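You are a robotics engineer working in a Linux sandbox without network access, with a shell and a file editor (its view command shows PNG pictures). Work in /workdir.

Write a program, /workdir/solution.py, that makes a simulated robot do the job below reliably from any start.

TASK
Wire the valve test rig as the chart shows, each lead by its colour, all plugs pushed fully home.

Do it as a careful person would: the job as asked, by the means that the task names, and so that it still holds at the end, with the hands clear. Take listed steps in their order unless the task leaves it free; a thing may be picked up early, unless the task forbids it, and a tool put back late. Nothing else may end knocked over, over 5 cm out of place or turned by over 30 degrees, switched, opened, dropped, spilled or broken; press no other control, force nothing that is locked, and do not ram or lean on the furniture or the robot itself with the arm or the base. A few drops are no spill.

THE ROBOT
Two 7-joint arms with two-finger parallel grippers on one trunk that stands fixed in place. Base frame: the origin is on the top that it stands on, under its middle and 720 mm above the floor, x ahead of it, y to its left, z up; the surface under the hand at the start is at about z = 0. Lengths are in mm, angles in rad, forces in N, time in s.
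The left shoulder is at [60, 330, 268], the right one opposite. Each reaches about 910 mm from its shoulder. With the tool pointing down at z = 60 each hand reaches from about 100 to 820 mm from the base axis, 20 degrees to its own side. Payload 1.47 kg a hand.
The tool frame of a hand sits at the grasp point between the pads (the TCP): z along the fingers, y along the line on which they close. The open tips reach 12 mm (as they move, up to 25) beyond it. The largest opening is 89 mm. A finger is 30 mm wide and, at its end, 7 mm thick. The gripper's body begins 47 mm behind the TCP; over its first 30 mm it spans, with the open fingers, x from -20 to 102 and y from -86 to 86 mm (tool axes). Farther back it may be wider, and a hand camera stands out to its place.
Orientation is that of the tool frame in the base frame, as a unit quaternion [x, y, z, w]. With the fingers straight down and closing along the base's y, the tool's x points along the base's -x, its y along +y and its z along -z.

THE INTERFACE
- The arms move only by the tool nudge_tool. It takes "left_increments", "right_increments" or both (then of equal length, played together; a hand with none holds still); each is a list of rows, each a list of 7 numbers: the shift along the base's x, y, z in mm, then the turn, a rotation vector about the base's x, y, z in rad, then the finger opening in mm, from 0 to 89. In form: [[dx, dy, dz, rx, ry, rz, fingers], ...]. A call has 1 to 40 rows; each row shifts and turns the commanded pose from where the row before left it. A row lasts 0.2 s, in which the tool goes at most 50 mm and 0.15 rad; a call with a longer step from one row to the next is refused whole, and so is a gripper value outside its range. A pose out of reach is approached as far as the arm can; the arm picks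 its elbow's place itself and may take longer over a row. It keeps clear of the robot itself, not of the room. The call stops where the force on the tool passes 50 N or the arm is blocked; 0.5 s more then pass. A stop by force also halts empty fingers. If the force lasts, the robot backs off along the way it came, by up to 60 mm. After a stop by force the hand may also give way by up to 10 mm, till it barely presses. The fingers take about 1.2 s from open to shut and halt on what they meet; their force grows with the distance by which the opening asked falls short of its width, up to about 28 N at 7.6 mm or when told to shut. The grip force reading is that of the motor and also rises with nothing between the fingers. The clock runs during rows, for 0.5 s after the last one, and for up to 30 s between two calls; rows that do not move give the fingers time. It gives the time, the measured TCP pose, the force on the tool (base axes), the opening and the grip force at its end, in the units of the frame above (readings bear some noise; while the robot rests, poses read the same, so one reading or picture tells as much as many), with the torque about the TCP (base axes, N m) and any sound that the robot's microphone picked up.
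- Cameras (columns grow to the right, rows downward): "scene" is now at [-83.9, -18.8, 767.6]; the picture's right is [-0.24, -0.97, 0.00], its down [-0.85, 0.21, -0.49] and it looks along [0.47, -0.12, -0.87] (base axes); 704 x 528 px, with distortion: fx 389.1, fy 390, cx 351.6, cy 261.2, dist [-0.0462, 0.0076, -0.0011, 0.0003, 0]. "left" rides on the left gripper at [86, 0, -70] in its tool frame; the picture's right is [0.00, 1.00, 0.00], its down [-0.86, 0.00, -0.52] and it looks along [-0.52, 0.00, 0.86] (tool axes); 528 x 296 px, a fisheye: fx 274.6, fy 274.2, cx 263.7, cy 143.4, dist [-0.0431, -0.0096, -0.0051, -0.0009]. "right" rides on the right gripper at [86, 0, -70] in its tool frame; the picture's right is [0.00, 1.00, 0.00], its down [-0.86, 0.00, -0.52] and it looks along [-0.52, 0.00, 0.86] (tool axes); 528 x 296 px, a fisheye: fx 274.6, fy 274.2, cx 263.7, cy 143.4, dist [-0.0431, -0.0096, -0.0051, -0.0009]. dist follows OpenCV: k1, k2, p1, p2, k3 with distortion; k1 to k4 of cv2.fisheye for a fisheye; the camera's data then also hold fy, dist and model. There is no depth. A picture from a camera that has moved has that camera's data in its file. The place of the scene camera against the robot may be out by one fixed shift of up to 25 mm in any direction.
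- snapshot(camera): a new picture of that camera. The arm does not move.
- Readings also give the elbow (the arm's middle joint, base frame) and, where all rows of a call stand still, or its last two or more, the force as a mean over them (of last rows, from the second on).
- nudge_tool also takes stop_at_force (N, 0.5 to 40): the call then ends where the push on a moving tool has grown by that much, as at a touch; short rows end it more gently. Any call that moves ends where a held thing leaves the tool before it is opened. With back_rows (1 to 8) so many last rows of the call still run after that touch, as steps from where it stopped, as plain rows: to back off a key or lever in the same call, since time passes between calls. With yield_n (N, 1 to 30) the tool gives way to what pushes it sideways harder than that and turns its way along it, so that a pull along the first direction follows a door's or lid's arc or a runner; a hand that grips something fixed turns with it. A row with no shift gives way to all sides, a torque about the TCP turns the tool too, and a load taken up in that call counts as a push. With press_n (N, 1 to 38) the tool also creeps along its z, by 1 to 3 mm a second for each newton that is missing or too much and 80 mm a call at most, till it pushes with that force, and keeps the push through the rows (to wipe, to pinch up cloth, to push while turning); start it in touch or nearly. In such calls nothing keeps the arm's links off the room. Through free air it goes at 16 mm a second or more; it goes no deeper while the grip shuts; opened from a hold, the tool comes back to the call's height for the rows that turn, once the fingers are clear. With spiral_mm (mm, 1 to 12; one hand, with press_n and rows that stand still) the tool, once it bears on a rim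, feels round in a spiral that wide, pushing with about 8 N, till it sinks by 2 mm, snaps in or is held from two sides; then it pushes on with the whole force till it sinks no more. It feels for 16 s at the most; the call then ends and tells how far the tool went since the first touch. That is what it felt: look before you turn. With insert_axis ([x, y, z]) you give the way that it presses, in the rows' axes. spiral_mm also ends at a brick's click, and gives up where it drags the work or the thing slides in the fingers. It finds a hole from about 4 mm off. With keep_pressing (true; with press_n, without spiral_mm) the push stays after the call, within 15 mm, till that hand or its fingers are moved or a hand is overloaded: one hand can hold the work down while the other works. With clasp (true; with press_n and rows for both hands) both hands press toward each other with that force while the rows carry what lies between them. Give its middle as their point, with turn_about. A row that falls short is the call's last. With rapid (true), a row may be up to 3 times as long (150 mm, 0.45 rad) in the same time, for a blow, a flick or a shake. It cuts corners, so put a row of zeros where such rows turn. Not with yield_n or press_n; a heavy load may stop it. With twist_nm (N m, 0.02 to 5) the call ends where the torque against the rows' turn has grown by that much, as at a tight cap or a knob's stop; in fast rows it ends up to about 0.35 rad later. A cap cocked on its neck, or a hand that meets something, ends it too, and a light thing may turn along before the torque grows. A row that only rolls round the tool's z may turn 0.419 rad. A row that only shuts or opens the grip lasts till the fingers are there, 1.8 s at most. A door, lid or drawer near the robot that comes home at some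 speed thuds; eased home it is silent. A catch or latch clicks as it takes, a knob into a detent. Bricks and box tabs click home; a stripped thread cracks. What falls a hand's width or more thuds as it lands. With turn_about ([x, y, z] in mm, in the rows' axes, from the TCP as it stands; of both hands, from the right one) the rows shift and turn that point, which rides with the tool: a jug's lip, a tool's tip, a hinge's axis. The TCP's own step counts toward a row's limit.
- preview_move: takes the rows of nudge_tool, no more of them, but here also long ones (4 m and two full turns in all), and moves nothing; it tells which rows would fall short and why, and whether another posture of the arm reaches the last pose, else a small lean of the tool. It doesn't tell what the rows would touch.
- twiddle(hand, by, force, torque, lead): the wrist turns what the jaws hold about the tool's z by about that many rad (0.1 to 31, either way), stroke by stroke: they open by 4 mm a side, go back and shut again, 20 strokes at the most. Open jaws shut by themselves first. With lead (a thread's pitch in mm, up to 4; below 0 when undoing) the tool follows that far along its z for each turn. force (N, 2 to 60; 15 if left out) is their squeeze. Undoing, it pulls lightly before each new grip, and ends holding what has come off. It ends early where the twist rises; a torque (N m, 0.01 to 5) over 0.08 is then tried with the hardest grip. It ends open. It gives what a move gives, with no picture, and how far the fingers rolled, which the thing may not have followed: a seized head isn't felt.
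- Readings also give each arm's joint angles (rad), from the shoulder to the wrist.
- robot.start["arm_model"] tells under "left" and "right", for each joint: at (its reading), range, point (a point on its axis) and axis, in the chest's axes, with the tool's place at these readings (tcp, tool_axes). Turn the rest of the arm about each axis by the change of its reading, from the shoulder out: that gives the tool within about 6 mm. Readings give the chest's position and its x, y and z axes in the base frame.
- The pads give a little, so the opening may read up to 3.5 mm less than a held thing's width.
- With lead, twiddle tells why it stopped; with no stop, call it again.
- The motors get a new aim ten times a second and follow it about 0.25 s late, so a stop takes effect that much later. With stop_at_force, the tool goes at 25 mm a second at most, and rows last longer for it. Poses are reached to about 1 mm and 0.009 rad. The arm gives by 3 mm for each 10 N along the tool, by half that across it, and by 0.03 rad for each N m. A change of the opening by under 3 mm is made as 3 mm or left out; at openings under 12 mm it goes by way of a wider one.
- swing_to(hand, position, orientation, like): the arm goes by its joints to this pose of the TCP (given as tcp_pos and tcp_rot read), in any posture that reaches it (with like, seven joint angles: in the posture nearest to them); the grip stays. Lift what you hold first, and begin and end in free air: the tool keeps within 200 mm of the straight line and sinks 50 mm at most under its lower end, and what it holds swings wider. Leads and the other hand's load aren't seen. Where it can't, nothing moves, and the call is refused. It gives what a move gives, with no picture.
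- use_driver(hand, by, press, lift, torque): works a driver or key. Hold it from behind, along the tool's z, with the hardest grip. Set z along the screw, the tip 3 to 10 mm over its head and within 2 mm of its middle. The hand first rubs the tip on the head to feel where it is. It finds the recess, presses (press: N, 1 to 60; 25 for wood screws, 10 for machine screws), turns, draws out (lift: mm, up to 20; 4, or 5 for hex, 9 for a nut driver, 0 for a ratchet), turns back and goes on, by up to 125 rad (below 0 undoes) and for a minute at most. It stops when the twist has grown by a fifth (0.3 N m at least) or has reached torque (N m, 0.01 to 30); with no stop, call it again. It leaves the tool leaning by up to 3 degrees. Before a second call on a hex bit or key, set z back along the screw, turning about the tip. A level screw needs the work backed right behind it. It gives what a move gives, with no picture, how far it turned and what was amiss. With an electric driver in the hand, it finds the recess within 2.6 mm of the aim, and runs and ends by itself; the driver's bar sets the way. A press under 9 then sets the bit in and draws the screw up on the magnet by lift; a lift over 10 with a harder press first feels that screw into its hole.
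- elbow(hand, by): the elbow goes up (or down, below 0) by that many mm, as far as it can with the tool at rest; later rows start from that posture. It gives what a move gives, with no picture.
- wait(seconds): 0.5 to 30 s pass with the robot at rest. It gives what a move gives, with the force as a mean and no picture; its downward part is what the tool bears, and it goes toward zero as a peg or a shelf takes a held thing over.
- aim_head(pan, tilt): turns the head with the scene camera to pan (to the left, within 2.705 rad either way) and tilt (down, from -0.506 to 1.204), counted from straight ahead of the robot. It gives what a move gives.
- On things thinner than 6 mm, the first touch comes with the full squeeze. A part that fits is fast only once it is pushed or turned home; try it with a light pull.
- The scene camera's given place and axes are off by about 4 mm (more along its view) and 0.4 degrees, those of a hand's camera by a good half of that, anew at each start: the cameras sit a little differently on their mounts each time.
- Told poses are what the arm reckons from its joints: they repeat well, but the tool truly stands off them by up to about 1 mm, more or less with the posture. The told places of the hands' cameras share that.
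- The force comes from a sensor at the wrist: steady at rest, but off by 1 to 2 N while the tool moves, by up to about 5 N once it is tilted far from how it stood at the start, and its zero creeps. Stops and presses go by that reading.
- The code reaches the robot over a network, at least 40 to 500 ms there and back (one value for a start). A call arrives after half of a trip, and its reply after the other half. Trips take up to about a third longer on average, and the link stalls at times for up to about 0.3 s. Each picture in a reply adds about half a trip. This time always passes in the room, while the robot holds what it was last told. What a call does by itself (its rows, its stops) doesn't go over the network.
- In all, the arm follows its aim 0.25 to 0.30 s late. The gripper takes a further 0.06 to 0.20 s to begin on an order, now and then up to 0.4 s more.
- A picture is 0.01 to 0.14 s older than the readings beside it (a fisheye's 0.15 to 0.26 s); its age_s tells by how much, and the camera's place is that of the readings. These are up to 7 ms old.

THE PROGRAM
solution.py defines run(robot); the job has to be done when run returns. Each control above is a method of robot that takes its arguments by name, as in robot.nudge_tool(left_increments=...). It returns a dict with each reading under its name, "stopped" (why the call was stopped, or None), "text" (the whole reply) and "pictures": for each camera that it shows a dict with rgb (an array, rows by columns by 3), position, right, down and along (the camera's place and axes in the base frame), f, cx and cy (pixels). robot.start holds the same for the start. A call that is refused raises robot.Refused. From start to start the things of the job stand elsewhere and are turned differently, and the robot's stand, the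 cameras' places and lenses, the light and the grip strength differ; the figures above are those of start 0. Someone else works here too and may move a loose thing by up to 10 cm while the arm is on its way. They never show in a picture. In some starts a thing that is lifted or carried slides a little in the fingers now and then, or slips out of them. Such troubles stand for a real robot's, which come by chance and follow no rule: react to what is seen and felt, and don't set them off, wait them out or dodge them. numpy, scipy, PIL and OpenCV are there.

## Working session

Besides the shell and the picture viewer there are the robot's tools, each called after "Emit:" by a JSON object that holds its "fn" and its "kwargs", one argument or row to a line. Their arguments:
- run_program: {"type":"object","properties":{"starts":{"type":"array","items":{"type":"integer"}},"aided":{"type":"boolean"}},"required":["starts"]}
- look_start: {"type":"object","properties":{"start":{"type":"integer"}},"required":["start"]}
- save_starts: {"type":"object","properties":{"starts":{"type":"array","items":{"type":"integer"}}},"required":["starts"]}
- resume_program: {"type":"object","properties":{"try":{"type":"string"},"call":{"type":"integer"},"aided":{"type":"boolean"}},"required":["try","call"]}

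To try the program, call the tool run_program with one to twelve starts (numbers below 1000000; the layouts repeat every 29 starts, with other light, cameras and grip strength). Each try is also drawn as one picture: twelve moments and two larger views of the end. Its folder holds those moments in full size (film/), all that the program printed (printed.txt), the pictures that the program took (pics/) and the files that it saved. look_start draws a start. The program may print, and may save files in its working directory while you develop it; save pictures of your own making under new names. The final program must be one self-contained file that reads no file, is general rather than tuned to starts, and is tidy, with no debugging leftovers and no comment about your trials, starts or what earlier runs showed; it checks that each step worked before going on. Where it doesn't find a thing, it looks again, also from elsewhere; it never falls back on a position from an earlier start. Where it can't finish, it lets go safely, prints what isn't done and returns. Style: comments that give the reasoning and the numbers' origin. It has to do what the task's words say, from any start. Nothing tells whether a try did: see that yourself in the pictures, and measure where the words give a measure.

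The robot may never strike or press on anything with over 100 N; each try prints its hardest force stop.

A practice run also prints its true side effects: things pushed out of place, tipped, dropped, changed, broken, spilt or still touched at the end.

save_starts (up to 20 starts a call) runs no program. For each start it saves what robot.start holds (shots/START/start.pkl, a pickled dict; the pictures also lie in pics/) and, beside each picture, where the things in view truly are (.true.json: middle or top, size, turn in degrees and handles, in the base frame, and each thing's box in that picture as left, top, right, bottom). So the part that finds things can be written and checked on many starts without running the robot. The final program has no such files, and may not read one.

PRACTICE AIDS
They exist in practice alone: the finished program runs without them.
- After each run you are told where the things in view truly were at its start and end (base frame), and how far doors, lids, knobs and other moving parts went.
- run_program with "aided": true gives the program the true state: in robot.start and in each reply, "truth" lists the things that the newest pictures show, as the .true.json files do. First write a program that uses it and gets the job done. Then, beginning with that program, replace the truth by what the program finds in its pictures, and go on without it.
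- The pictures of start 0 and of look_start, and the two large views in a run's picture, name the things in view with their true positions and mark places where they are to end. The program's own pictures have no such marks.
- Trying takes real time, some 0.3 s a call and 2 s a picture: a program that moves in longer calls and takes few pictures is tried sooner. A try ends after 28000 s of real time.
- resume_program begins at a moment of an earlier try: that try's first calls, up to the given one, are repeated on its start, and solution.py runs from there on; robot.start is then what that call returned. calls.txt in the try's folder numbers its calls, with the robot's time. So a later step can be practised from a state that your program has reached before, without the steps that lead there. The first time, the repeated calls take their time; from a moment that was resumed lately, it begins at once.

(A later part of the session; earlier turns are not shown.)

```bash
cd /workdir && cat src/f_leads.py src/g_arm.py
```

```text
# ------------------------------------------------------------------------------ the leads

# The mat in the rig's frame, as a grid of spots 3 mm apart.
MAT_X, MAT_Y = np.arange(-435, 150, 3), np.arange(-588, 589, 3)
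CABLE_SPAN = 305.0          # the tails lie this far apart with the cable still in waves


class End:
    """One end of a row of the chart: a socket, and the plug that belongs in it."""

    def __init__(self, name, at_port):
        self.name, self.at_port = name, at_port
        self.place, self.colour = SOCKETS[name]
        self.mate = None            # the other end of the lead
        self.plug = None            # where the plug was last seen
        self.loose = False          # the latest survey showed it on the table
        self.seated = False
        self.awkward = False        # it could not be gripped where it lies
        self.setbacks = 0
        self.stances = {}           # how each arm can stand at the socket

    @property
    def box(self):
        """The room that the seated plug takes, in the rig's frame."""
        return vec(0, self.place, SOCKET_HEIGHT) + [[-BODY - CONE, -8, -8], [0, 8, 8]]


class Table:
    """What several views show on the mat: the loose plugs and the cables' courses."""

    def __init__(self, rig, views):
        self.rig, self.views = rig, views
        self.spots = rig.to_base(grid(MAT_X, MAT_Y, [CABLE_RADIUS]))
        self.covers, self.traces = {}, {}

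    def index(self, points):
        """The numbers of the spots under some points."""
        x, y, _ = np.moveaxis(self.rig.from_base(points), -1, 0)
        return np.ravel_multi_index(np.round([(x - MAT_X[0]) / 3, (y - MAT_Y[0]) / 3]).astype(int),
                                    (len(MAT_X), len(MAT_Y)), mode="clip")

    def plugs(self, colour):
        """The loose plugs of a colour, the surest first. A near view counts for more."""
        found = [(plug.fit - view.pixel_size(plug.centre) / 15, plug) for view in self.views
                 for plug in find_plugs(view, colour, self.spots)
                 if self.rig.in_sight(view, plug.centre[None])[0]]
        kept = []
        for _, plug in sorted(found, key=lambda entry: -entry[0]):
            if all(np.linalg.norm(plug.centre - other.centre) > (24 if plug.axis @ other.axis > 0.7
                                                                 else 15) for other in kept):
                kept.append(plug)
        return kept

    def cover(self, colour):
        """How surely a lead of this colour lies on each spot."""
        if colour not in self.covers:
            cover = self.covers[colour] = np.zeros(len(self.spots))
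            for view in self.views:
                shade = view.shade(colour + " cable", self.spots)
                hits = np.flatnonzero(shade > np.maximum(cover, 0.1))
                hits = hits[self.rig.in_sight(view, self.spots[hits])]
                cover[hits] = shade[hits]
        return self.covers[colour]

    def tolls(self, plug):
        """For each spot the cheapest way from a plug's tail, as its toll and the spot before.
        A step is nearly free along the plug's colour, and costs its length in mm elsewhere."""
        key = plug.colour, self.index(plug.tail)
        if key not in self.traces:
            toll = 0.03 + ramp(self.cover(plug.colour), 0.6, 0.1)
            index = np.arange(len(toll)).reshape(len(MAT_X), -1)
            a, b = (np.concatenate([part.ravel() for part in parts]) for parts in (
                (index[1:], index[:, 1:], index[1:, 1:], index[1:, :-1]),
                (index[:-1], index[:, :-1], index[:-1, :-1], index[:-1, 1:])))
            length = np.linalg.norm(self.spots[a] - self.spots[b], axis=1)
            graph = sparse.csr_matrix((length * (toll[a] + toll[b]) / 2, (a, b)), (len(toll),) * 2)
            self.traces[key] = csgraph.dijkstra(graph, False, key[1], return_predecessors=True)
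        return self.traces[key]

    def course(self, plug, goal):
        """The cable's likeliest course from a plug's tail to a point."""
        before, course = self.tolls(plug)[1], [self.index(goal)]
        while before[course[-1]] >= 0:
            course.append(before[course[-1]])
        return ndimage.gaussian_filter1d(self.spots[course[::-1]], 2, axis=0, mode="nearest")

    def room(self, plug, course):
        """For each spot the distance to anything but this plug and its cable."""
        def distance(marked):
            return 3 * ndimage.distance_transform_edt(~marked.reshape(len(MAT_X), -1)).ravel()

        own = np.zeros(len(self.spots), bool)
        own[self.index(course)] = True
        apart = np.minimum(distance(own), segment_distance(
            self.spots, plug.tail, plug.centre + 20 * plug.axis) - 6)
        return distance(np.any([(self.cover(colour) > 0.5) & (apart > (12 if colour == plug.colour else 6))
                                for colour in RADIUS], 0))


def match_plugs(table, ends):
    """Tells the loose plugs of one colour to its open ends: by the cables that join them, by
    where each end was last seen, and at first by nearness to the sockets."""
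    wanted = [end for end in ends if not end.seated]
    plugs = table.plugs(ends[0].colour)[:len(wanted) + 1]

    def doubt(choice):
        total, chosen = 0.0, {end: end.plug for end in ends}
        for end, plug in zip(wanted, choice):
            chosen[end] = plug
            if plug is None:
                total += 2.0
                continue
            total += np.linalg.norm(plug.centre - table.rig.socket(end.name)) / 600 - plug.fit
            if end.plug is not None:
                total += min(np.linalg.norm(plug.centre - end.plug.centre) / 200, 1.0)
        for a, b in ((chosen[end], chosen[end.mate]) for end in ends if end.at_port):
            if a is not None and b is not None:
                total += min(table.tolls(a)[0][table.index(b.tail)] / 100, 1.2)
                total += 4.0 * (np.linalg.norm(a.tail - b.tail) > CABLE_SPAN + 45)
        return total

    choices = dict.fromkeys(permutations(plugs + [None] * len(wanted), len(wanted)))
    for end, plug in zip(wanted, min(choices, key=doubt)):
        end.loose = plug is not None
        if end.loose:
            end.awkward &= end.plug is not None and np.linalg.norm(plug.centre - end.plug.centre) < 12
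            end.plug = plug


# -------------------------------------------------------------------------------- an arm

class Setback(Exception):
    """A step did not work. The job goes on from a new look at the table."""


class NoRoom(Setback):
    """A plug cannot be handled where it lies."""


def moved(pose, shift):
    return pose + np.r_[shift, 0, 0, 0]


class Arm:
    """An arm with its gripper and camera, and its latest readings."""

    def __init__(self, robot, hand):
        self.robot, self.hand, self.side = robot, hand, SIDE[hand]
        self.mount = np.zeros(3)            # correction of the camera's place
        self.aim_error = np.zeros(3)        # how far off it found the sockets so far
        self.grip = 89.0                    # the opening asked
        self.trail = []                     # poses and joint angles since it was parked
        self.read(robot.start)

    def read(self, reply):
        self.tcp, self.force, self.joints = (vec(*reply[f"{self.hand}_{name}"])
                                             for name in ("tcp_pos", "force", "joint angles"))
        self.axes = Rotation.from_quat(reply[self.hand + "_tcp_rot"]).as_matrix()
        self.opening, self.stopped = reply[self.hand + "_opening"], reply.get("stopped") or ""
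        self.heard = str(reply.get("heard"))

    def bearing(self, point):
        x, y, _ = point - shoulder(self.hand)
        return np.arctan2(y, x)

    def wound(self, point, yaw, last_joint=0.0):
        """The yaw, give or take whole turns, that the hand has over a point with its last joint
        nearest to an angle."""
        near = self.bearing(point) + self.side * (last_joint + np.pi)
        return near + wrap(yaw - near)

    @property
    def pose(self):
        yaw, roll, tilt = Rotation.from_matrix(self.axes * (-1, 1, -1)).as_euler("ZXY")
        return np.r_[self.tcp, self.wound(self.tcp, yaw, self.joints[6]), -tilt, roll]

    def nudge(self, shift=(0, 0, 0), spin=(0, 0, 0), step=25.0, still=0, **options):
        """Shifts and turns the commanded pose in rows of about step mm."""
        count = min(int(max(np.linalg.norm(shift) / step, np.linalg.norm(spin) / 0.12)) + 1, 36)
        row = (np.r_[shift, spin] / count).tolist()
        rows = [row + [self.grip]] * count + [[0.0] * 6 + [self.grip]] * still
        self.read(self.robot.nudge_tool(**{self.hand + "_increments": rows}, **options))
        if "blocked" in self.stopped:
            raise Setback(f"the {self.hand} arm is blocked")

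    def spin_to(self, pose):
        return Rotation.from_matrix(tool_axes(*pose[3:]) @ self.axes.T).as_rotvec()

    def go(self, pose, **options):
        self.nudge(pose[:3] - self.tcp, self.spin_to(pose), **options)

    def set_grip(self, opening):
        if opening != self.grip:
            self.grip = opening
            self.nudge()

    def holds(self, piece):
        return abs(self.opening - 2 * piece.radius) < 1.5

    def swing(self, pose, joints):
        force = self.force
        try:
            self.read(self.robot.swing_to(
                hand=self.hand, position=pose[:3].tolist(), like=joints.tolist(),
                orientation=Rotation.from_matrix(tool_axes(*pose[3:])).as_quat().tolist()))
        except self.robot.Refused:
            self.go(pose, step=15)
        # A lead that trails freely pulls with less than 2 N.
        if (self.stopped or np.linalg.norm(self.tcp - pose[:3]) > 15
                or np.linalg.norm(self.force) > np.linalg.norm(force) + 6):
            raise Setback(f"the {self.hand} arm was held up")

    def view(self, picture):
        return View(picture, self.mount, (self.tcp, self.axes, self.opening))

    def look(self):
        return self.view(self.robot.snapshot(camera=self.hand)["pictures"][self.hand])
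```

```bash
cd /workdir && sed -n 1,270p src/h_job.py
```

```text
# -------------------------------------------------------------------------------- the job

CORNER = vec(15.0, 0.0, 24.9)       # the fingertips' rear corner, lowest when the hand leans
GRIP_BACK = 19.5                    # it goes this far behind the body's middle, which leaves
#                                     4 mm of the body before the fingers
HOVER = 75.0                        # lift over the grip for looking and carrying
TOW_HEIGHT = 35.0                   # the fingertips pass over other leads at this height
# A socket's mouth draws in a pin from 2 mm off, so probes 3 mm apart leave no gap.
PROBES = 3.0 * np.array([(0, 0, 0), (0, 1, 0), (0, -1, 0), (0, 0.5, 0.87), (0, -0.5, 0.87),
                         (0, 0.5, -0.87), (0, -0.5, -0.87)])


def grip_pose(point, yaw, tilt, roll=0.0):
    """The hand's pose with the fingertips' lowest corner on the table at a point."""
    return np.r_[point * (1, 1, 0) - tool_axes(yaw, tilt, roll) @ CORNER, yaw, tilt, roll]


def piece_grip(piece, near_yaw, tilt):
    return grip_pose(piece.centre - GRIP_BACK * piece.axis, near_yaw + wrap(piece.yaw - near_yaw), tilt)


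def fingertips(pose):
    return pose[:3] + tool_axes(*pose[3:]) @ CORNER


def socket_tilt(name):
    """The hand leans back from the panel, more where a syringe stands over the socket."""
    return np.radians(14 if name in ("VALVE A HEAT", "VALVE B DRIVE") else 10)


class Job:
    def __init__(self, robot):
        self.robot = robot
        self.arms = [Arm(robot, hand) for hand in HANDS]
        self.rig, self.scene_mount, self.table = None, np.zeros(3), None
        self.ends = []
        for socket, port in CHART:
            a, b = End(socket, False), End(port, True)
            a.mate, b.mate = b, a
            self.ends += [a, b]

    # ---- getting about

    def plan(self, arm, waypoints, opening=OPEN):
        other = self.arms[arm is self.arms[0]]
        return plan_postures(self.rig, arm.hand, steps([arm.pose] + waypoints), arm.joints,
                             arm_balls(other.hand, other.joints)[0], opening)

    def travel(self, arm, waypoints, then=()):
        """Swings through the waypoints, in postures from which those in then can be reached."""
        chain = self.plan(arm, waypoints + list(then), min(arm.opening, OPEN))
        if chain is None:
            raise Setback(f"no way for the {arm.hand} arm")
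        for pose, joints in zip(steps([arm.pose] + waypoints), chain):
            arm.trail.append((arm.pose, arm.joints))
            arm.swing(pose, joints)

    def park_pose(self, arm):
        """High beside the rig: out of the other arm's way, and looking down on the leads."""
        place = vec(280, self.rig.origin[1] + 400 * arm.side, 450)
        return np.r_[place, arm.bearing(place) + 0.45 * arm.side, -0.35, 0]

    def lane(self, pose, distance):
        """The pose, drawn back to at least this distance from the panel."""
        return moved(pose, -max(0, self.rig.from_base(pose[:3])[0] + distance) * self.rig.inward)

    def ways_down(self, arm, pose):
        """Routes from the parking place to over a low pose, clear of the plugs. The wrist winds
        on the way, or first of all if the other arm is too near for that."""
        low = [np.r_[pose[:2], 103, pose[3:]]] if pose[2] < 98 else []
        wound = self.park_pose(arm)
        wound[3] = pose[3] + arm.bearing(wound[:3]) - arm.bearing(pose[:3])
        tops = (self.lane(np.r_[pose[:2], max(pose[2], 165), pose[3:]], 100),
                np.r_[pose[:2], max(pose[2], 240), pose[3:]])
        return [first + [top] + low for first in ([], [wound]) for top in tops]

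    def way_in(self, arm, poses, opening=OPEN):
        """The first route down after which the parked arm can go through these poses, or None."""
        if all(self.reaches(arm, pose, opening) for pose in poses):
            for way in self.ways_down(arm, poses[0]):
                if self.plan(arm, way + poses, opening):
                    return way
        return None

    def reaches(self, arm, pose, opening=OPEN):
        """A quick test ahead of planning: is there room and a posture, wound the right way?"""
        return hand_gap(self.rig, pose, opening) > 0 and any(abs(arm.wound(
            pose[:3], pose[3], usable_postures(arm.hand, tuple(pose))[:, 6]) - pose[3]) < 1)

    def park(self, arm):
        goal = self.park_pose(arm)
        if np.linalg.norm(arm.tcp - goal[:3]) < 5 and abs(arm.pose[3] - goal[3]) < 0.1:
            return
        for way in [[]] * int(arm.tcp[2] > 250) + self.ways_down(arm, arm.pose):
            if self.plan(arm, way[::-1] + [goal], min(arm.opening, OPEN)):
                self.travel(arm, way[::-1] + [goal])
                break
        else:
            for pose, joints in arm.trail[::-1]:        # back the way it came
                arm.swing(pose, joints)
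        arm.trail = []

    # ---- looking

    def scene_view(self):
        return View(self.robot.snapshot(camera="scene")["pictures"]["scene"], self.scene_mount)

    def prepare(self):
        """Finds the rig, parks the arms, and calibrates the cameras and the sockets' place."""
        start = self.robot.start["pictures"]
        finger_views = {arm: [arm.view(start[arm.hand])] for arm in self.arms}
        self.rig = find_rig([View(start["scene"])])
        for pan in (0.0, -0.4, 0.4):
            if self.rig is None:
                self.robot.aim_head(pan=pan, tilt=1.0)
                self.rig = find_rig([self.scene_view()])
        if self.rig is None:
            raise Setback("the rig is not in sight")
        for arm in sorted(self.arms, key=lambda arm: arm.side * (self.rig.origin - arm.tcp)[1]):
            self.park(arm)
        self.robot.aim_head(pan=0.0, tilt=1.15)
        for arm in self.arms:
            finger_views[arm].append(arm.look())
            arm.mount = calibrate_mount(finger_views[arm])
        views = [arm.view(finger_views[arm][-1].picture) for arm in self.arms]
        self.rig = find_rig(views, self.rig) or self.rig

        # Near the fingers, where they are calibrated, the hand cameras are good to 0.5 mm.
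        views = []
        for arm in self.arms:
            for place in (145, 90, 0, -90):
                pose = np.r_[self.rig.to_base([-65, place * arm.side, 85]), self.rig.yaw, 0.2, 0]
                way = self.way_in(arm, [pose])
                if way:
                    self.travel(arm, way[:-1] + [pose])
                    arm.nudge()
                    views.append(arm.look())
                    break
            arm.set_grip(OPEN)
            self.park(arm)
        self.rig = find_rig(views, self.rig) or self.rig
        self.scene_mount = scene_mount(self.scene_view().picture, self.rig)

    def survey(self, more_views=()):
        views = [self.scene_view()] + [arm.look() for arm in self.arms] + list(more_views)
        self.table = Table(self.rig, views)
        for colour in RADIUS:
            match_plugs(self.table, [end for end in self.ends if end.colour == colour])

    def look_around(self):
        """Nearer views: of the middle, beside the mast, and of both ends of the rig."""
        views = []
        for arm in self.arms:
            for place, turned in ((self.rig.to_base([-100, 400 * arm.side, 250]), 0.5),
                                  (self.rig.to_base([-120, 160 * arm.side, 230]), 0.3),
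                                  (vec(230, 110 * arm.side, 230), 0.3)):
                pose = np.r_[place, arm.bearing(place) + turned * arm.side, -0.3, 0]
                if self.plan(arm, [pose, self.park_pose(arm)]):
                    self.travel(arm, [pose], [self.park_pose(arm)])
                    arm.nudge()
                    views.append(arm.look())
            self.park(arm)
        return views

    # ---- choosing

    def seat_pose(self, arm, end, stance, held=None):
        """The hand's pose with the plug home. The stance is the hand's yaw and roll; held is the
        body's middle in the tool frame, if it is in the hand already."""
        tilt = socket_tilt(end.name)
        if held is None:
            held = CORNER + (GRIP_BACK * X + RADIUS[end.colour] * Z) @ tool_axes(0, tilt)
        angles = (stance[0], tilt, stance[1])
        home = self.rig.socket(end.name) - BODY / 2 * self.rig.inward + arm.aim_error
        return np.r_[home - tool_axes(*angles) @ held, angles]

    def before_socket(self, end, seat):
        """Above the neighbouring plugs, with the pin 16 mm from the panel."""
        return moved(seat, 35 * Z - (PIN[end.colour] + 16) * self.rig.inward)

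    def stances(self, arm, end):
        """The ways in which an arm can stand at a socket. Where the last joint's range or the
        arm's own column forbid an upright hand, it leans sideways: the plugs are round."""
        if arm not in end.stances:
            end.stances[arm] = []
            for roll, turns in grid(np.radians((0, -15, 15, -27, 27)), (0, 1)):
                stance = (self.rig.yaw + 2 * np.pi * arm.side * turns, roll)
                seat = self.seat_pose(arm, end, stance)
                front = self.before_socket(end, seat)
                if self.way_in(arm, [front, moved(front, -35 * Z), seat]):
                    end.stances[arm].append(stance)
        return end.stances[arm]

    def carry_route(self, arm, end, grip, stance, before=()):
        """Waypoints from over the grip to the socket that keep the hand off the rig and the
        cable slack, or None."""
        seat, lifted = self.seat_pose(arm, end, stance), moved(grip, HOVER * Z)
        front = self.before_socket(end, seat)
        for distance, share in grid((100, 150, 70), (0.5, 0.25, 0)):
            route = [lifted, self.lane(lifted + share * (front - lifted), distance),
                     self.lane(front, min(distance, 100)), front]
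            poses = steps(route)
            span = [np.linalg.norm(fingertips(pose) - end.mate.plug.tail)
                    for pose in [grip] + poses] if end.mate.seated else [0]
            if (max(span) < max(CABLE_SPAN, span[0] + 8)
                    and all(hand_gap(self.rig, pose) > 5 and self.reaches(arm, pose) for pose in poses)
                    and self.plan(arm, list(before) + route + [moved(front, -35 * Z), seat])):
                return route + [moved(front, -35 * Z), seat]
        return None

    def grips(self, end, plug, looped=0):
        """The arms, grips and stances with which a plug can be picked up and plugged in, best
        first. It is turned the short way from how its lead runs, unless a loop is allowed."""
        usual = np.sign(end.place) * (0.6 if end.at_port else -0.6)
        grip = piece_grip(plug, usual, socket_tilt(end.name))
        if hand_gap(self.rig, grip) <= 3:
            return
        sweep = grip[3] - self.rig.yaw - 2 * np.pi * looped * np.sign(grip[3])
        leftward = grip[3] + self.rig.socket(end.name)[1] / 400
        ways = [(arm, stance) for arm in self.arms for stance in self.stances(arm, end)]
        for arm, stance in sorted(ways, key=lambda way: (
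                abs(way[1][1]), abs(way[1][0]), -way[0].side * leftward)):
            grip = np.r_[grip[:3], stance[0] + sweep, grip[4:]]
            way = self.way_in(arm, [grip])
            if way and self.carry_route(arm, end, grip, stance, way + [grip]):
                yield arm, grip, stance

    def rake_pose(self, arm, point, way):
        """The shut fingers with their edge 7 mm over a point, side on to the panel, and leaning
        away from it as little as lets the gripper's body pass. None if no lean does."""
        yaw = arm.wound(point, self.rig.yaw + way * np.pi / 2)
        for roll in np.radians((8, 15, 22, 28, 34, 40)):
            angles = (yaw, 0.0, -way * roll)
            pose = np.r_[point * (1, 1, 0) + 7 * Z - tool_axes(*angles) @ (0, 7 * way, 24.3), angles]
            if hand_gap(self.rig, pose, SHUT) > 2.5:
                return pose
        return None

    def rakes(self, end):
        """Strokes that would push a plug sideways, away from the panel to where it can be taken."""
        plug, inward = end.plug, self.rig.inward
        x = self.rig.from_base(plug.centre)[0]
        for stroke in np.arange(25, 111, 15):
            goal = Plug(plug.colour, plug.centre - (stroke - 6) * inward, plug.axis)
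            if hand_gap(self.rig, piece_grip(goal, 0, 0.2)) > 6 and any(self.grips(end, goal)):
                break
        else:
            return
        # The finger lands beyond the plug but before the base plate, toward the tail's end, where
        # the cable drags.
        beyond = 19 + 22 * abs(plug.axis @ inward)
        if abs(self.rig.from_base(plug.centre)[1]) < 410:
            beyond = min(beyond, -17 - x)
        middle = plug.centre - 6 * plug.axis
        for arm in sorted(self.arms, key=lambda arm: -arm.side * middle[1]):
            for way in (arm.side, -arm.side):
                poses = [self.rake_pose(arm, middle + along * inward, way) for along in (beyond, 8 - stroke)]
                if beyond > 6 and all(pose is not None for pose in poses) and self.way_in(arm, poses, SHUT):
                    yield arm, poses

    def tows(self, end):
        """Ways to pinch a plug's cable and pull, so that the plug trails to a free place where it
        can be taken: the stretch of cable, and the hand's poses at both ends of the pull."""
        plug, mate, table = end.plug, end.mate, self.table
        course = table.course(plug, mate.plug.tail if mate.plug else self.rig.socket(mate.name))
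        arc = np.r_[0, np.linalg.norm(np.diff(course, axis=0), axis=1).cumsum()]
        room = table.room(plug, course)
        goals = self.rig.to_base(grid(np.arange(-340, -80, 25), np.arange(-475, 476, 25), [CABLE_RADIUS]))
```

```bash
cd /workdir && sed -n 270,500p src/h_job.py; cat src/z_debug.py
```

```text
        goals = self.rig.to_base(grid(np.arange(-340, -80, 25), np.arange(-475, 476, 25), [CABLE_RADIUS]))
        pull, axes = np.linalg.norm(plug.centre - goals, axis=1), unit((plug.centre - goals) * (1, 1, 0))
        ideas = []
        for back in (18, 35, 55, 80, 110, 140, 175, 210):
            front, centre, rear = course[np.searchsorted(arc, back + vec(-12, 0, 20)).clip(0, len(arc) - 1)]
            if (back > arc[-1] - 70 or room[table.index(np.array([front, centre, rear]))].min() < 17
                    or table.cover(end.colour)[table.index(centre)] < 0.3):
                continue
            pinches = []
            for way, arm in ((way, arm) for way in (1, -1) for arm in self.arms):
                held = Stretch(end.colour, centre, way * unit(front - rear))
                grip = piece_grip(held, arm.wound(centre, held.yaw), 0.1)
                if hand_gap(self.rig, grip) > 5 and self.way_in(arm, [grip]):
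                    pinches.append((way, arm, held, grip))
            trail = back + CONE + BODY / 2
            rests = goals + trail * axes
            free = np.min([room[table.index(rests + along * axes)]
                           for along in (-20, 0, BODY / 2 + PIN[end.colour])], 0)
            fine = (pull > trail + 45) & (free > 24) & (room[table.index(goals - 5 * axes)] > 18)
            if mate.seated:
                fine &= np.linalg.norm(goals - mate.plug.tail, axis=1) < CABLE_SPAN - back
            cost = (pull - trail + 60 * np.arccos(np.clip(axes @ unit(front - rear), -1, 1))
                    + 0.5 * back - 3 * np.minimum(free, 45))
            ideas += [(cost[k], pinches, goals[k], Plug(end.colour, rests[k], axes[k]))
                      for k in np.flatnonzero(fine) if pinches]
        tried = []      # resting places that turned out to be of no use
        for _, pinches, goal, rest in sorted(ideas, key=lambda idea: idea[0]):
            if not self.roomy(rest) or any(np.linalg.norm(rest.centre - other.centre) < 35
                                           and rest.axis @ other.axis > 0.95 for other in tried):
                continue
            if not any(self.grips(end, rest)):
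                tried.append(rest)
                continue
            for way, arm, held, grip in pinches:
                drop = piece_grip(Stretch(end.colour, goal, way * rest.axis), grip[3], 0.1)
                if hand_gap(self.rig, drop) > 5 and self.way_in(
                        arm, [grip, moved(grip, TOW_HEIGHT * Z), moved(drop, TOW_HEIGHT * Z), drop]):
                    yield arm, held, grip, drop

    def roomy(self, plug):
        """Whether a plug lies well clear of the fixed things and the arms' columns."""
        return hand_gap(self.rig, piece_grip(plug, 0, 0.2)) > 18

    def to_do(self):
        """Open ends in the order of work. The controller's sockets are filled from the outside
        in and the ports from the inside out, so that no cable hangs before an empty socket."""
        return sorted((end for end in self.ends if not end.seated), key=lambda end: (
            end.setbacks // 3, end.at_port, abs(end.place) * (1 if end.at_port else -1)))

    def moves(self):
        """What can be done next, best first, as (action, end, arm, the action's other arguments)."""
        ends = [end for end in self.to_do() if end.loose]
        for end in ends:
            if not end.awkward:
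                yield from ((self.connect, end, *way) for way in self.grips(end, end.plug))
                if hand_gap(self.rig, piece_grip(end.plug, 0, socket_tilt(end.name))) <= 3:
                    yield from ((self.rake, end, *way) for way in self.rakes(end))
            yield from ((self.tow, end, *way) for way in self.tows(end))
        for looped in (0, 1):
            for end in ends:
                yield from ((self.connect, end, *way) for way in self.grips(end, end.plug, looped))

    # ---- doing

    def descend(self, arm, poses, opening):
        """Brings the parked arm to over the first of the poses that it is to go through."""
        way = self.way_in(arm, poses, opening)
        if way is None:
            raise NoRoom(f"no way for the {arm.hand} arm")
        arm.set_grip(opening)
        self.travel(arm, way, poses)

    def touch_down(self, arm, pose):
        """Lowers the fingertips until they touch, and tells how far above the pose that was."""
        arm.go(moved(pose, -4 * Z), step=2, stop_at_force=3)
        height = arm.tcp[2] - pose[2]
        arm.nudge(0.5 * Z)
        return height

    def take(self, arm, piece, grip, then, wary=True):
        """Grips a piece of a lead that lies on the table. Returns the piece and the grip as the
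        close views gave them."""
        self.descend(arm, [grip] + then, piece.opening)
        for height, reach in ((HOVER, 27), (25, 9)):
            arm.go(moved(grip, height * Z), step=15, still=1)
            view = arm.look()
            piece = piece.find_again(view, reach)
            if piece is None:
                raise Setback("the lead is not where it was seen")
            grip = piece_grip(piece, grip[3], grip[4])
            if hand_gap(self.rig, grip, piece.opening) < 0 or (
                    wary and height == HOVER and piece.hemmed_in(view)):
                raise NoRoom("no room for the fingers")
        arm.go(moved(grip, 18 * Z), step=3, stop_at_force=4)
        if self.touch_down(arm, grip) > 2.5:
            raise NoRoom("a finger came down on something")
        arm.set_grip(SHUT)
        if not arm.holds(piece):
            arm.set_grip(piece.opening)
            raise NoRoom("the fingers did not take hold cleanly")
        return piece, grip

    def rake(self, end, arm, poses):
        """Comes down between a plug and the panel and pushes the plug out."""
        first, last = poses
        self.descend(arm, poses, SHUT)
        arm.go(moved(first, 18 * Z), step=8)
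        arm.go(moved(first, 12 * Z), step=3, stop_at_force=4)
        height = self.touch_down(arm, moved(first, -7 * Z))
        if height > 8:
            raise NoRoom("the finger did not get behind the plug")
        arm.look()
        for share in (0.33, 0.67, 1):
            pose = moved(first + share * (last - first), (max(height, 1.5) - 6.5) * Z)
            arm.go(pose, step=3, stop_at_force=12)
            if arm.stopped:
                raise NoRoom("the plug does not slide")
        arm.nudge(4 * self.rig.inward + 4 * Z)
        arm.look()

    def tow(self, end, arm, stretch, grip, drop):
        """Pulls a plug along by its cable."""
        route = [moved(grip, TOW_HEIGHT * Z), moved(drop, TOW_HEIGHT * Z)]
        stretch, grip = self.take(arm, stretch, grip, route + [drop])
        arm.go(moved(grip, TOW_HEIGHT * Z), step=10)
        self.travel(arm, route[1:], [drop])
        if not arm.holds(stretch):
            raise Setback("the cable slipped out")
        self.touch_down(arm, moved(drop, 6 * Z))
        arm.set_grip(stretch.opening)

    def push(self, arm, seat, pin):
        """Pushes the pin toward its seat. Tells whether it got into the socket, and whether it
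        snapped home. The push bends the wrist, and a plug pushed askew jams: so each step also
        gives way to the side force and turns the hand straight again."""
        inward, rest = self.rig.inward, arm.force
        aim, spun, since_snap = arm.tcp.copy(), np.zeros(3), -1
        for count in range(30):
            push, depth = (rest - arm.force) @ inward, pin + (arm.tcp - seat[:3]) @ inward
            since_snap += since_snap >= 0 or (count > 0 and "snap" in arm.heard)
            # The catch takes up to 2 mm before the end, so two steps follow the snap. The pads
            # slip from about 38 N on.
            if since_snap == 2 or push > (34 if depth > 1.7 else 8) or depth > pin + 4:
                break
            shift = (2.7 if count else 5.0) * inward + 0.3 * (arm.force - rest + push * inward)
            spin = 0.6 * arm.spin_to(seat)
            aim, spun = aim + shift, spun + spin
            arm.nudge(shift, spin, still=2)
        arm.nudge(arm.tcp - aim, -spun, still=2)
        return depth > 1.7, since_snap >= 0

    def insert(self, arm, end, seat):
        """Feels the pin into its socket and pushes the plug home."""
        inward, pin = self.rig.inward, PIN[end.colour]
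        arm.go(moved(seat, -(pin + 15) * inward), step=12)
        arm.go(moved(seat, -(pin + 6) * inward), step=3, stop_at_force=5)
        if arm.stopped:
            raise Setback("the plug met something before its socket")
        arm.look()
        for probe in PROBES:
            arm.go(moved(seat, self.rig.axes @ probe - (pin + 3.5) * inward), still=2)
            entered, home = self.push(arm, seat, pin)
            if home:
                arm.aim_error += 0.5 * np.clip(arm.tcp - seat[:3], -2, 2)
                return
            if entered:
                raise Setback("the plug did not snap home")
            arm.nudge(-3 * inward)
        raise Setback("the pin did not find its socket")

    def connect(self, end, arm, grip, stance):
        """Picks up a loose plug and plugs it in."""
        route = self.carry_route(arm, end, grip, stance, self.way_in(arm, [grip]) + [grip])
        end.plug, grip = self.take(arm, end.plug, grip, route, wary=not end.awkward)
        held = (end.plug.centre - arm.tcp) @ arm.axes * (1, 0, 1)
        arm.look()
        route = self.carry_route(arm, end, grip, stance)
        if route is None:
            raise NoRoom("no way to the socket")
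        arm.go(route[0], step=15, still=1)
        self.travel(arm, route[1:-2], route[-2:])
        if not arm.holds(end.plug):
            raise Setback("the plug slipped out")
        self.insert(arm, end, self.seat_pose(arm, end, stance, held))
        end.seated, end.loose = True, False
        end.plug = Plug(end.colour, self.rig.socket(end.name) - BODY / 2 * self.rig.inward, self.rig.inward)
        self.rig.boxes = np.array([*FIXTURES, *(end.box for end in self.ends if end.seated)])
        arm.set_grip(OPEN)

    def let_go(self, arm):
        """Lays down what the hand may hold, clear of the panel, and parks the arm."""
        if arm.grip == SHUT and arm.opening > 3:
            if fingertips(arm.pose)[2] > 12:
                arm.go(self.lane(arm.pose, 100), step=5, stop_at_force=25)
                arm.go(grip_pose(fingertips(arm.pose), *arm.pose[3:]), step=4, stop_at_force=4)
            arm.set_grip(OPEN)
        if arm.tcp[2] < 98:
            arm.nudge((100 - arm.tcp[2]) * Z, step=15)
        self.park(arm)
        arm.set_grip(OPEN)

    def work(self):
        for _ in range(45):
            self.survey()
            if not self.to_do():
                return
            move = next(self.moves(), None)
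            if move is None:
                self.survey(self.look_around())
                move = next(self.moves(), None)
            if move is None:
                return
            action, end, arm, *arguments = move
            try:
                action(end, arm, *arguments)
            except Setback as setback:
                print(f"{end.name}: {setback}")
                end.setbacks += 1
                end.awkward |= isinstance(setback, NoRoom)
            self.let_go(arm)


def run(robot):
    job = Job(robot)
    try:
        job.prepare()
        job.work()
    except (Setback, robot.Refused) as reason:
        print("Stopped:", reason)
    missing = [end.name for end in job.to_do()]
    print("Not plugged in: " + ", ".join(missing) if missing else "All twelve plugs are home.")


# ---- development only: a logging wrapper
import pickle as _pk, sys as _sys, traceback as _tb
np.set_printoptions(precision=1, suppress=True, linewidth=220)
_LOG = open('log.txt', 'w')
_print = print
def log(*a): _print(*a, file=_LOG, flush=True)
def print(*a): _print(*a); log('PRINT', *a)
class _Proxy:
    def __init__(s, robot):
        s._r, s.start, s.Refused, s.n, s.meta, s.last, s.job, s.states = robot, robot.start, robot.Refused, 0, [], robot.start, None, {}
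    def __getattr__(s, name):
        def call(**kw):
            f = _sys._getframe(1); who = []
            while f and len(who) < 2:
                if isinstance(f.f_locals.get('self'), Job): who.append(f.f_code.co_name); s.job = f.f_locals['self']
                f = f.f_back
            who = '<'.join(who); s.n += 1
            try: r = getattr(s._r, name)(**kw)
            except s.Refused as e:
                s.n -= 1; log(s.n, who, name, 'REFUSED', str(e)[:150]); raise
            if name == 'snapshot':
                c = kw['camera']; p = r['pictures'][c]
                s.meta.append(dict(n=s.n, who=who, cam=c, pic={k: v for k, v in p.items() if k != 'rgb'}, truth=r.get('truth'),
                                   r={k: v for k, v in s.last.items() if k.startswith(c)}))
                log(s.n, who, 'snap', c); return r
            s.last = r
            h = kw.get('hand') or ('left' if 'left_increments' in kw else 'right')
            opts = ''.join(f' {k[:4]}' for k in kw if k in ('stop_at_force', 'spiral_mm'))
            rows = kw.get(h + '_increments'); cmd = np.sum(rows, 0)[:3] if rows else ''
            e = Rotation.from_matrix(Rotation.from_quat(r[h + '_tcp_rot']).as_matrix() * (-1, 1, -1)).as_euler('ZXY', degrees=True)
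            q = vec(*r[h + '_joint angles']); o = HANDS[h == 'left']; gap = ''
            if s.job and s.job.rig: gap = 'gap %.0f q4 %.2f q7 %.2f' % (arm_gap(s.job.rig, h, q, arm_balls(o, vec(*r[o + '_joint angles']))[0])[0], q[3], q[6])
            log(s.n, f"t{r['time']:.0f}", who, h[0], name[:5] + opts, cmd, '->', np.array(r[h + '_tcp_pos']), e, 'F', np.array(r[h + '_force']),
                'M', np.round(100 * np.array(r[h + '_moment'])).astype(int), 'op', r[h + '_opening'], gap, 'HEARD ' + str(r['heard']) if r.get('heard') else '', (r.get('stopped') or '')[:90])
            return r
        return call
def _state(job):
    return dict(rig=(*job.rig.origin[:2], job.rig.yaw), scene=job.scene_mount, left=job.arms[0].mount, right=job.arms[1].mount,
                aim=[a.aim_error.copy() for a in job.arms], ends=[{k: (v if k != 'plug' or v is None else (v.colour, v.centre, v.axis, v.fit)) for k, v in vars(e).items() if k not in ('mate', 'stances')} for e in job.ends])
def _restore(job, st):
    job.rig, job.scene_mount = Rig(*st['rig']), st['scene']
    for a, e in zip(job.arms, st['aim']): a.mount, a.aim_error, a.grip = st[a.hand], e.copy(), OPEN
    for e, d in zip(job.ends, st['ends']):
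        vars(e).update(d); e.plug = d['plug'] and Plug(*d['plug'])
    job.rig.boxes = np.array([*FIXTURES, *(e.box for e in job.ends if e.seated)])
_run, _survey, _prepare = run, Job.survey, Job.prepare
def _s(job, *a, **k):
    n = job.robot.n; job.robot.states[n] = _state(job)
    _survey(job, *a, **k)
    log('SURVEY', n, *[f"{e.name.replace('VALVE ', 'V').replace(' ', '')}:" + ('none' if not e.loose else '(%.0f,%.0f,%.0f|%.2f)' % (*job.rig.from_base(e.plug.centre)[:2], np.degrees(e.plug.yaw), e.plug.fit)) for e in job.to_do()])
def _wrap(name):
    inner = getattr(Job, name)
    def outer(job, end, arm, *a, **k):
        log('DO', job.robot.n, name, arm.hand, end.name, 'socket', job.rig.socket(end.name), 'aim', arm.aim_error); return inner(job, end, arm, *a, **k)
    setattr(Job, name, outer)
for _n in ('connect', 'rake', 'tow'): _wrap(_n)
def _p(job):
    if 'RESUME' in globals(): _restore(job, _pk.loads(RESUME))
    else: _prepare(job)
    log('RIG', job.rig.origin, np.degrees(job.rig.yaw), job.scene_mount, [a.mount for a in job.arms])
    job.robot.info = _state(job)
Job.survey, Job.prepare = _s, _p
def run(robot):
    p = _Proxy(robot); p.info = None
    try: _run(p)
    except Exception: log(_tb.format_exc()); _print("CRASH", _tb.format_exc()[-150:])
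    finally: _pk.dump(dict(meta=p.meta, info=p.info, states=p.states), open('meta.pkl', 'wb'))
```

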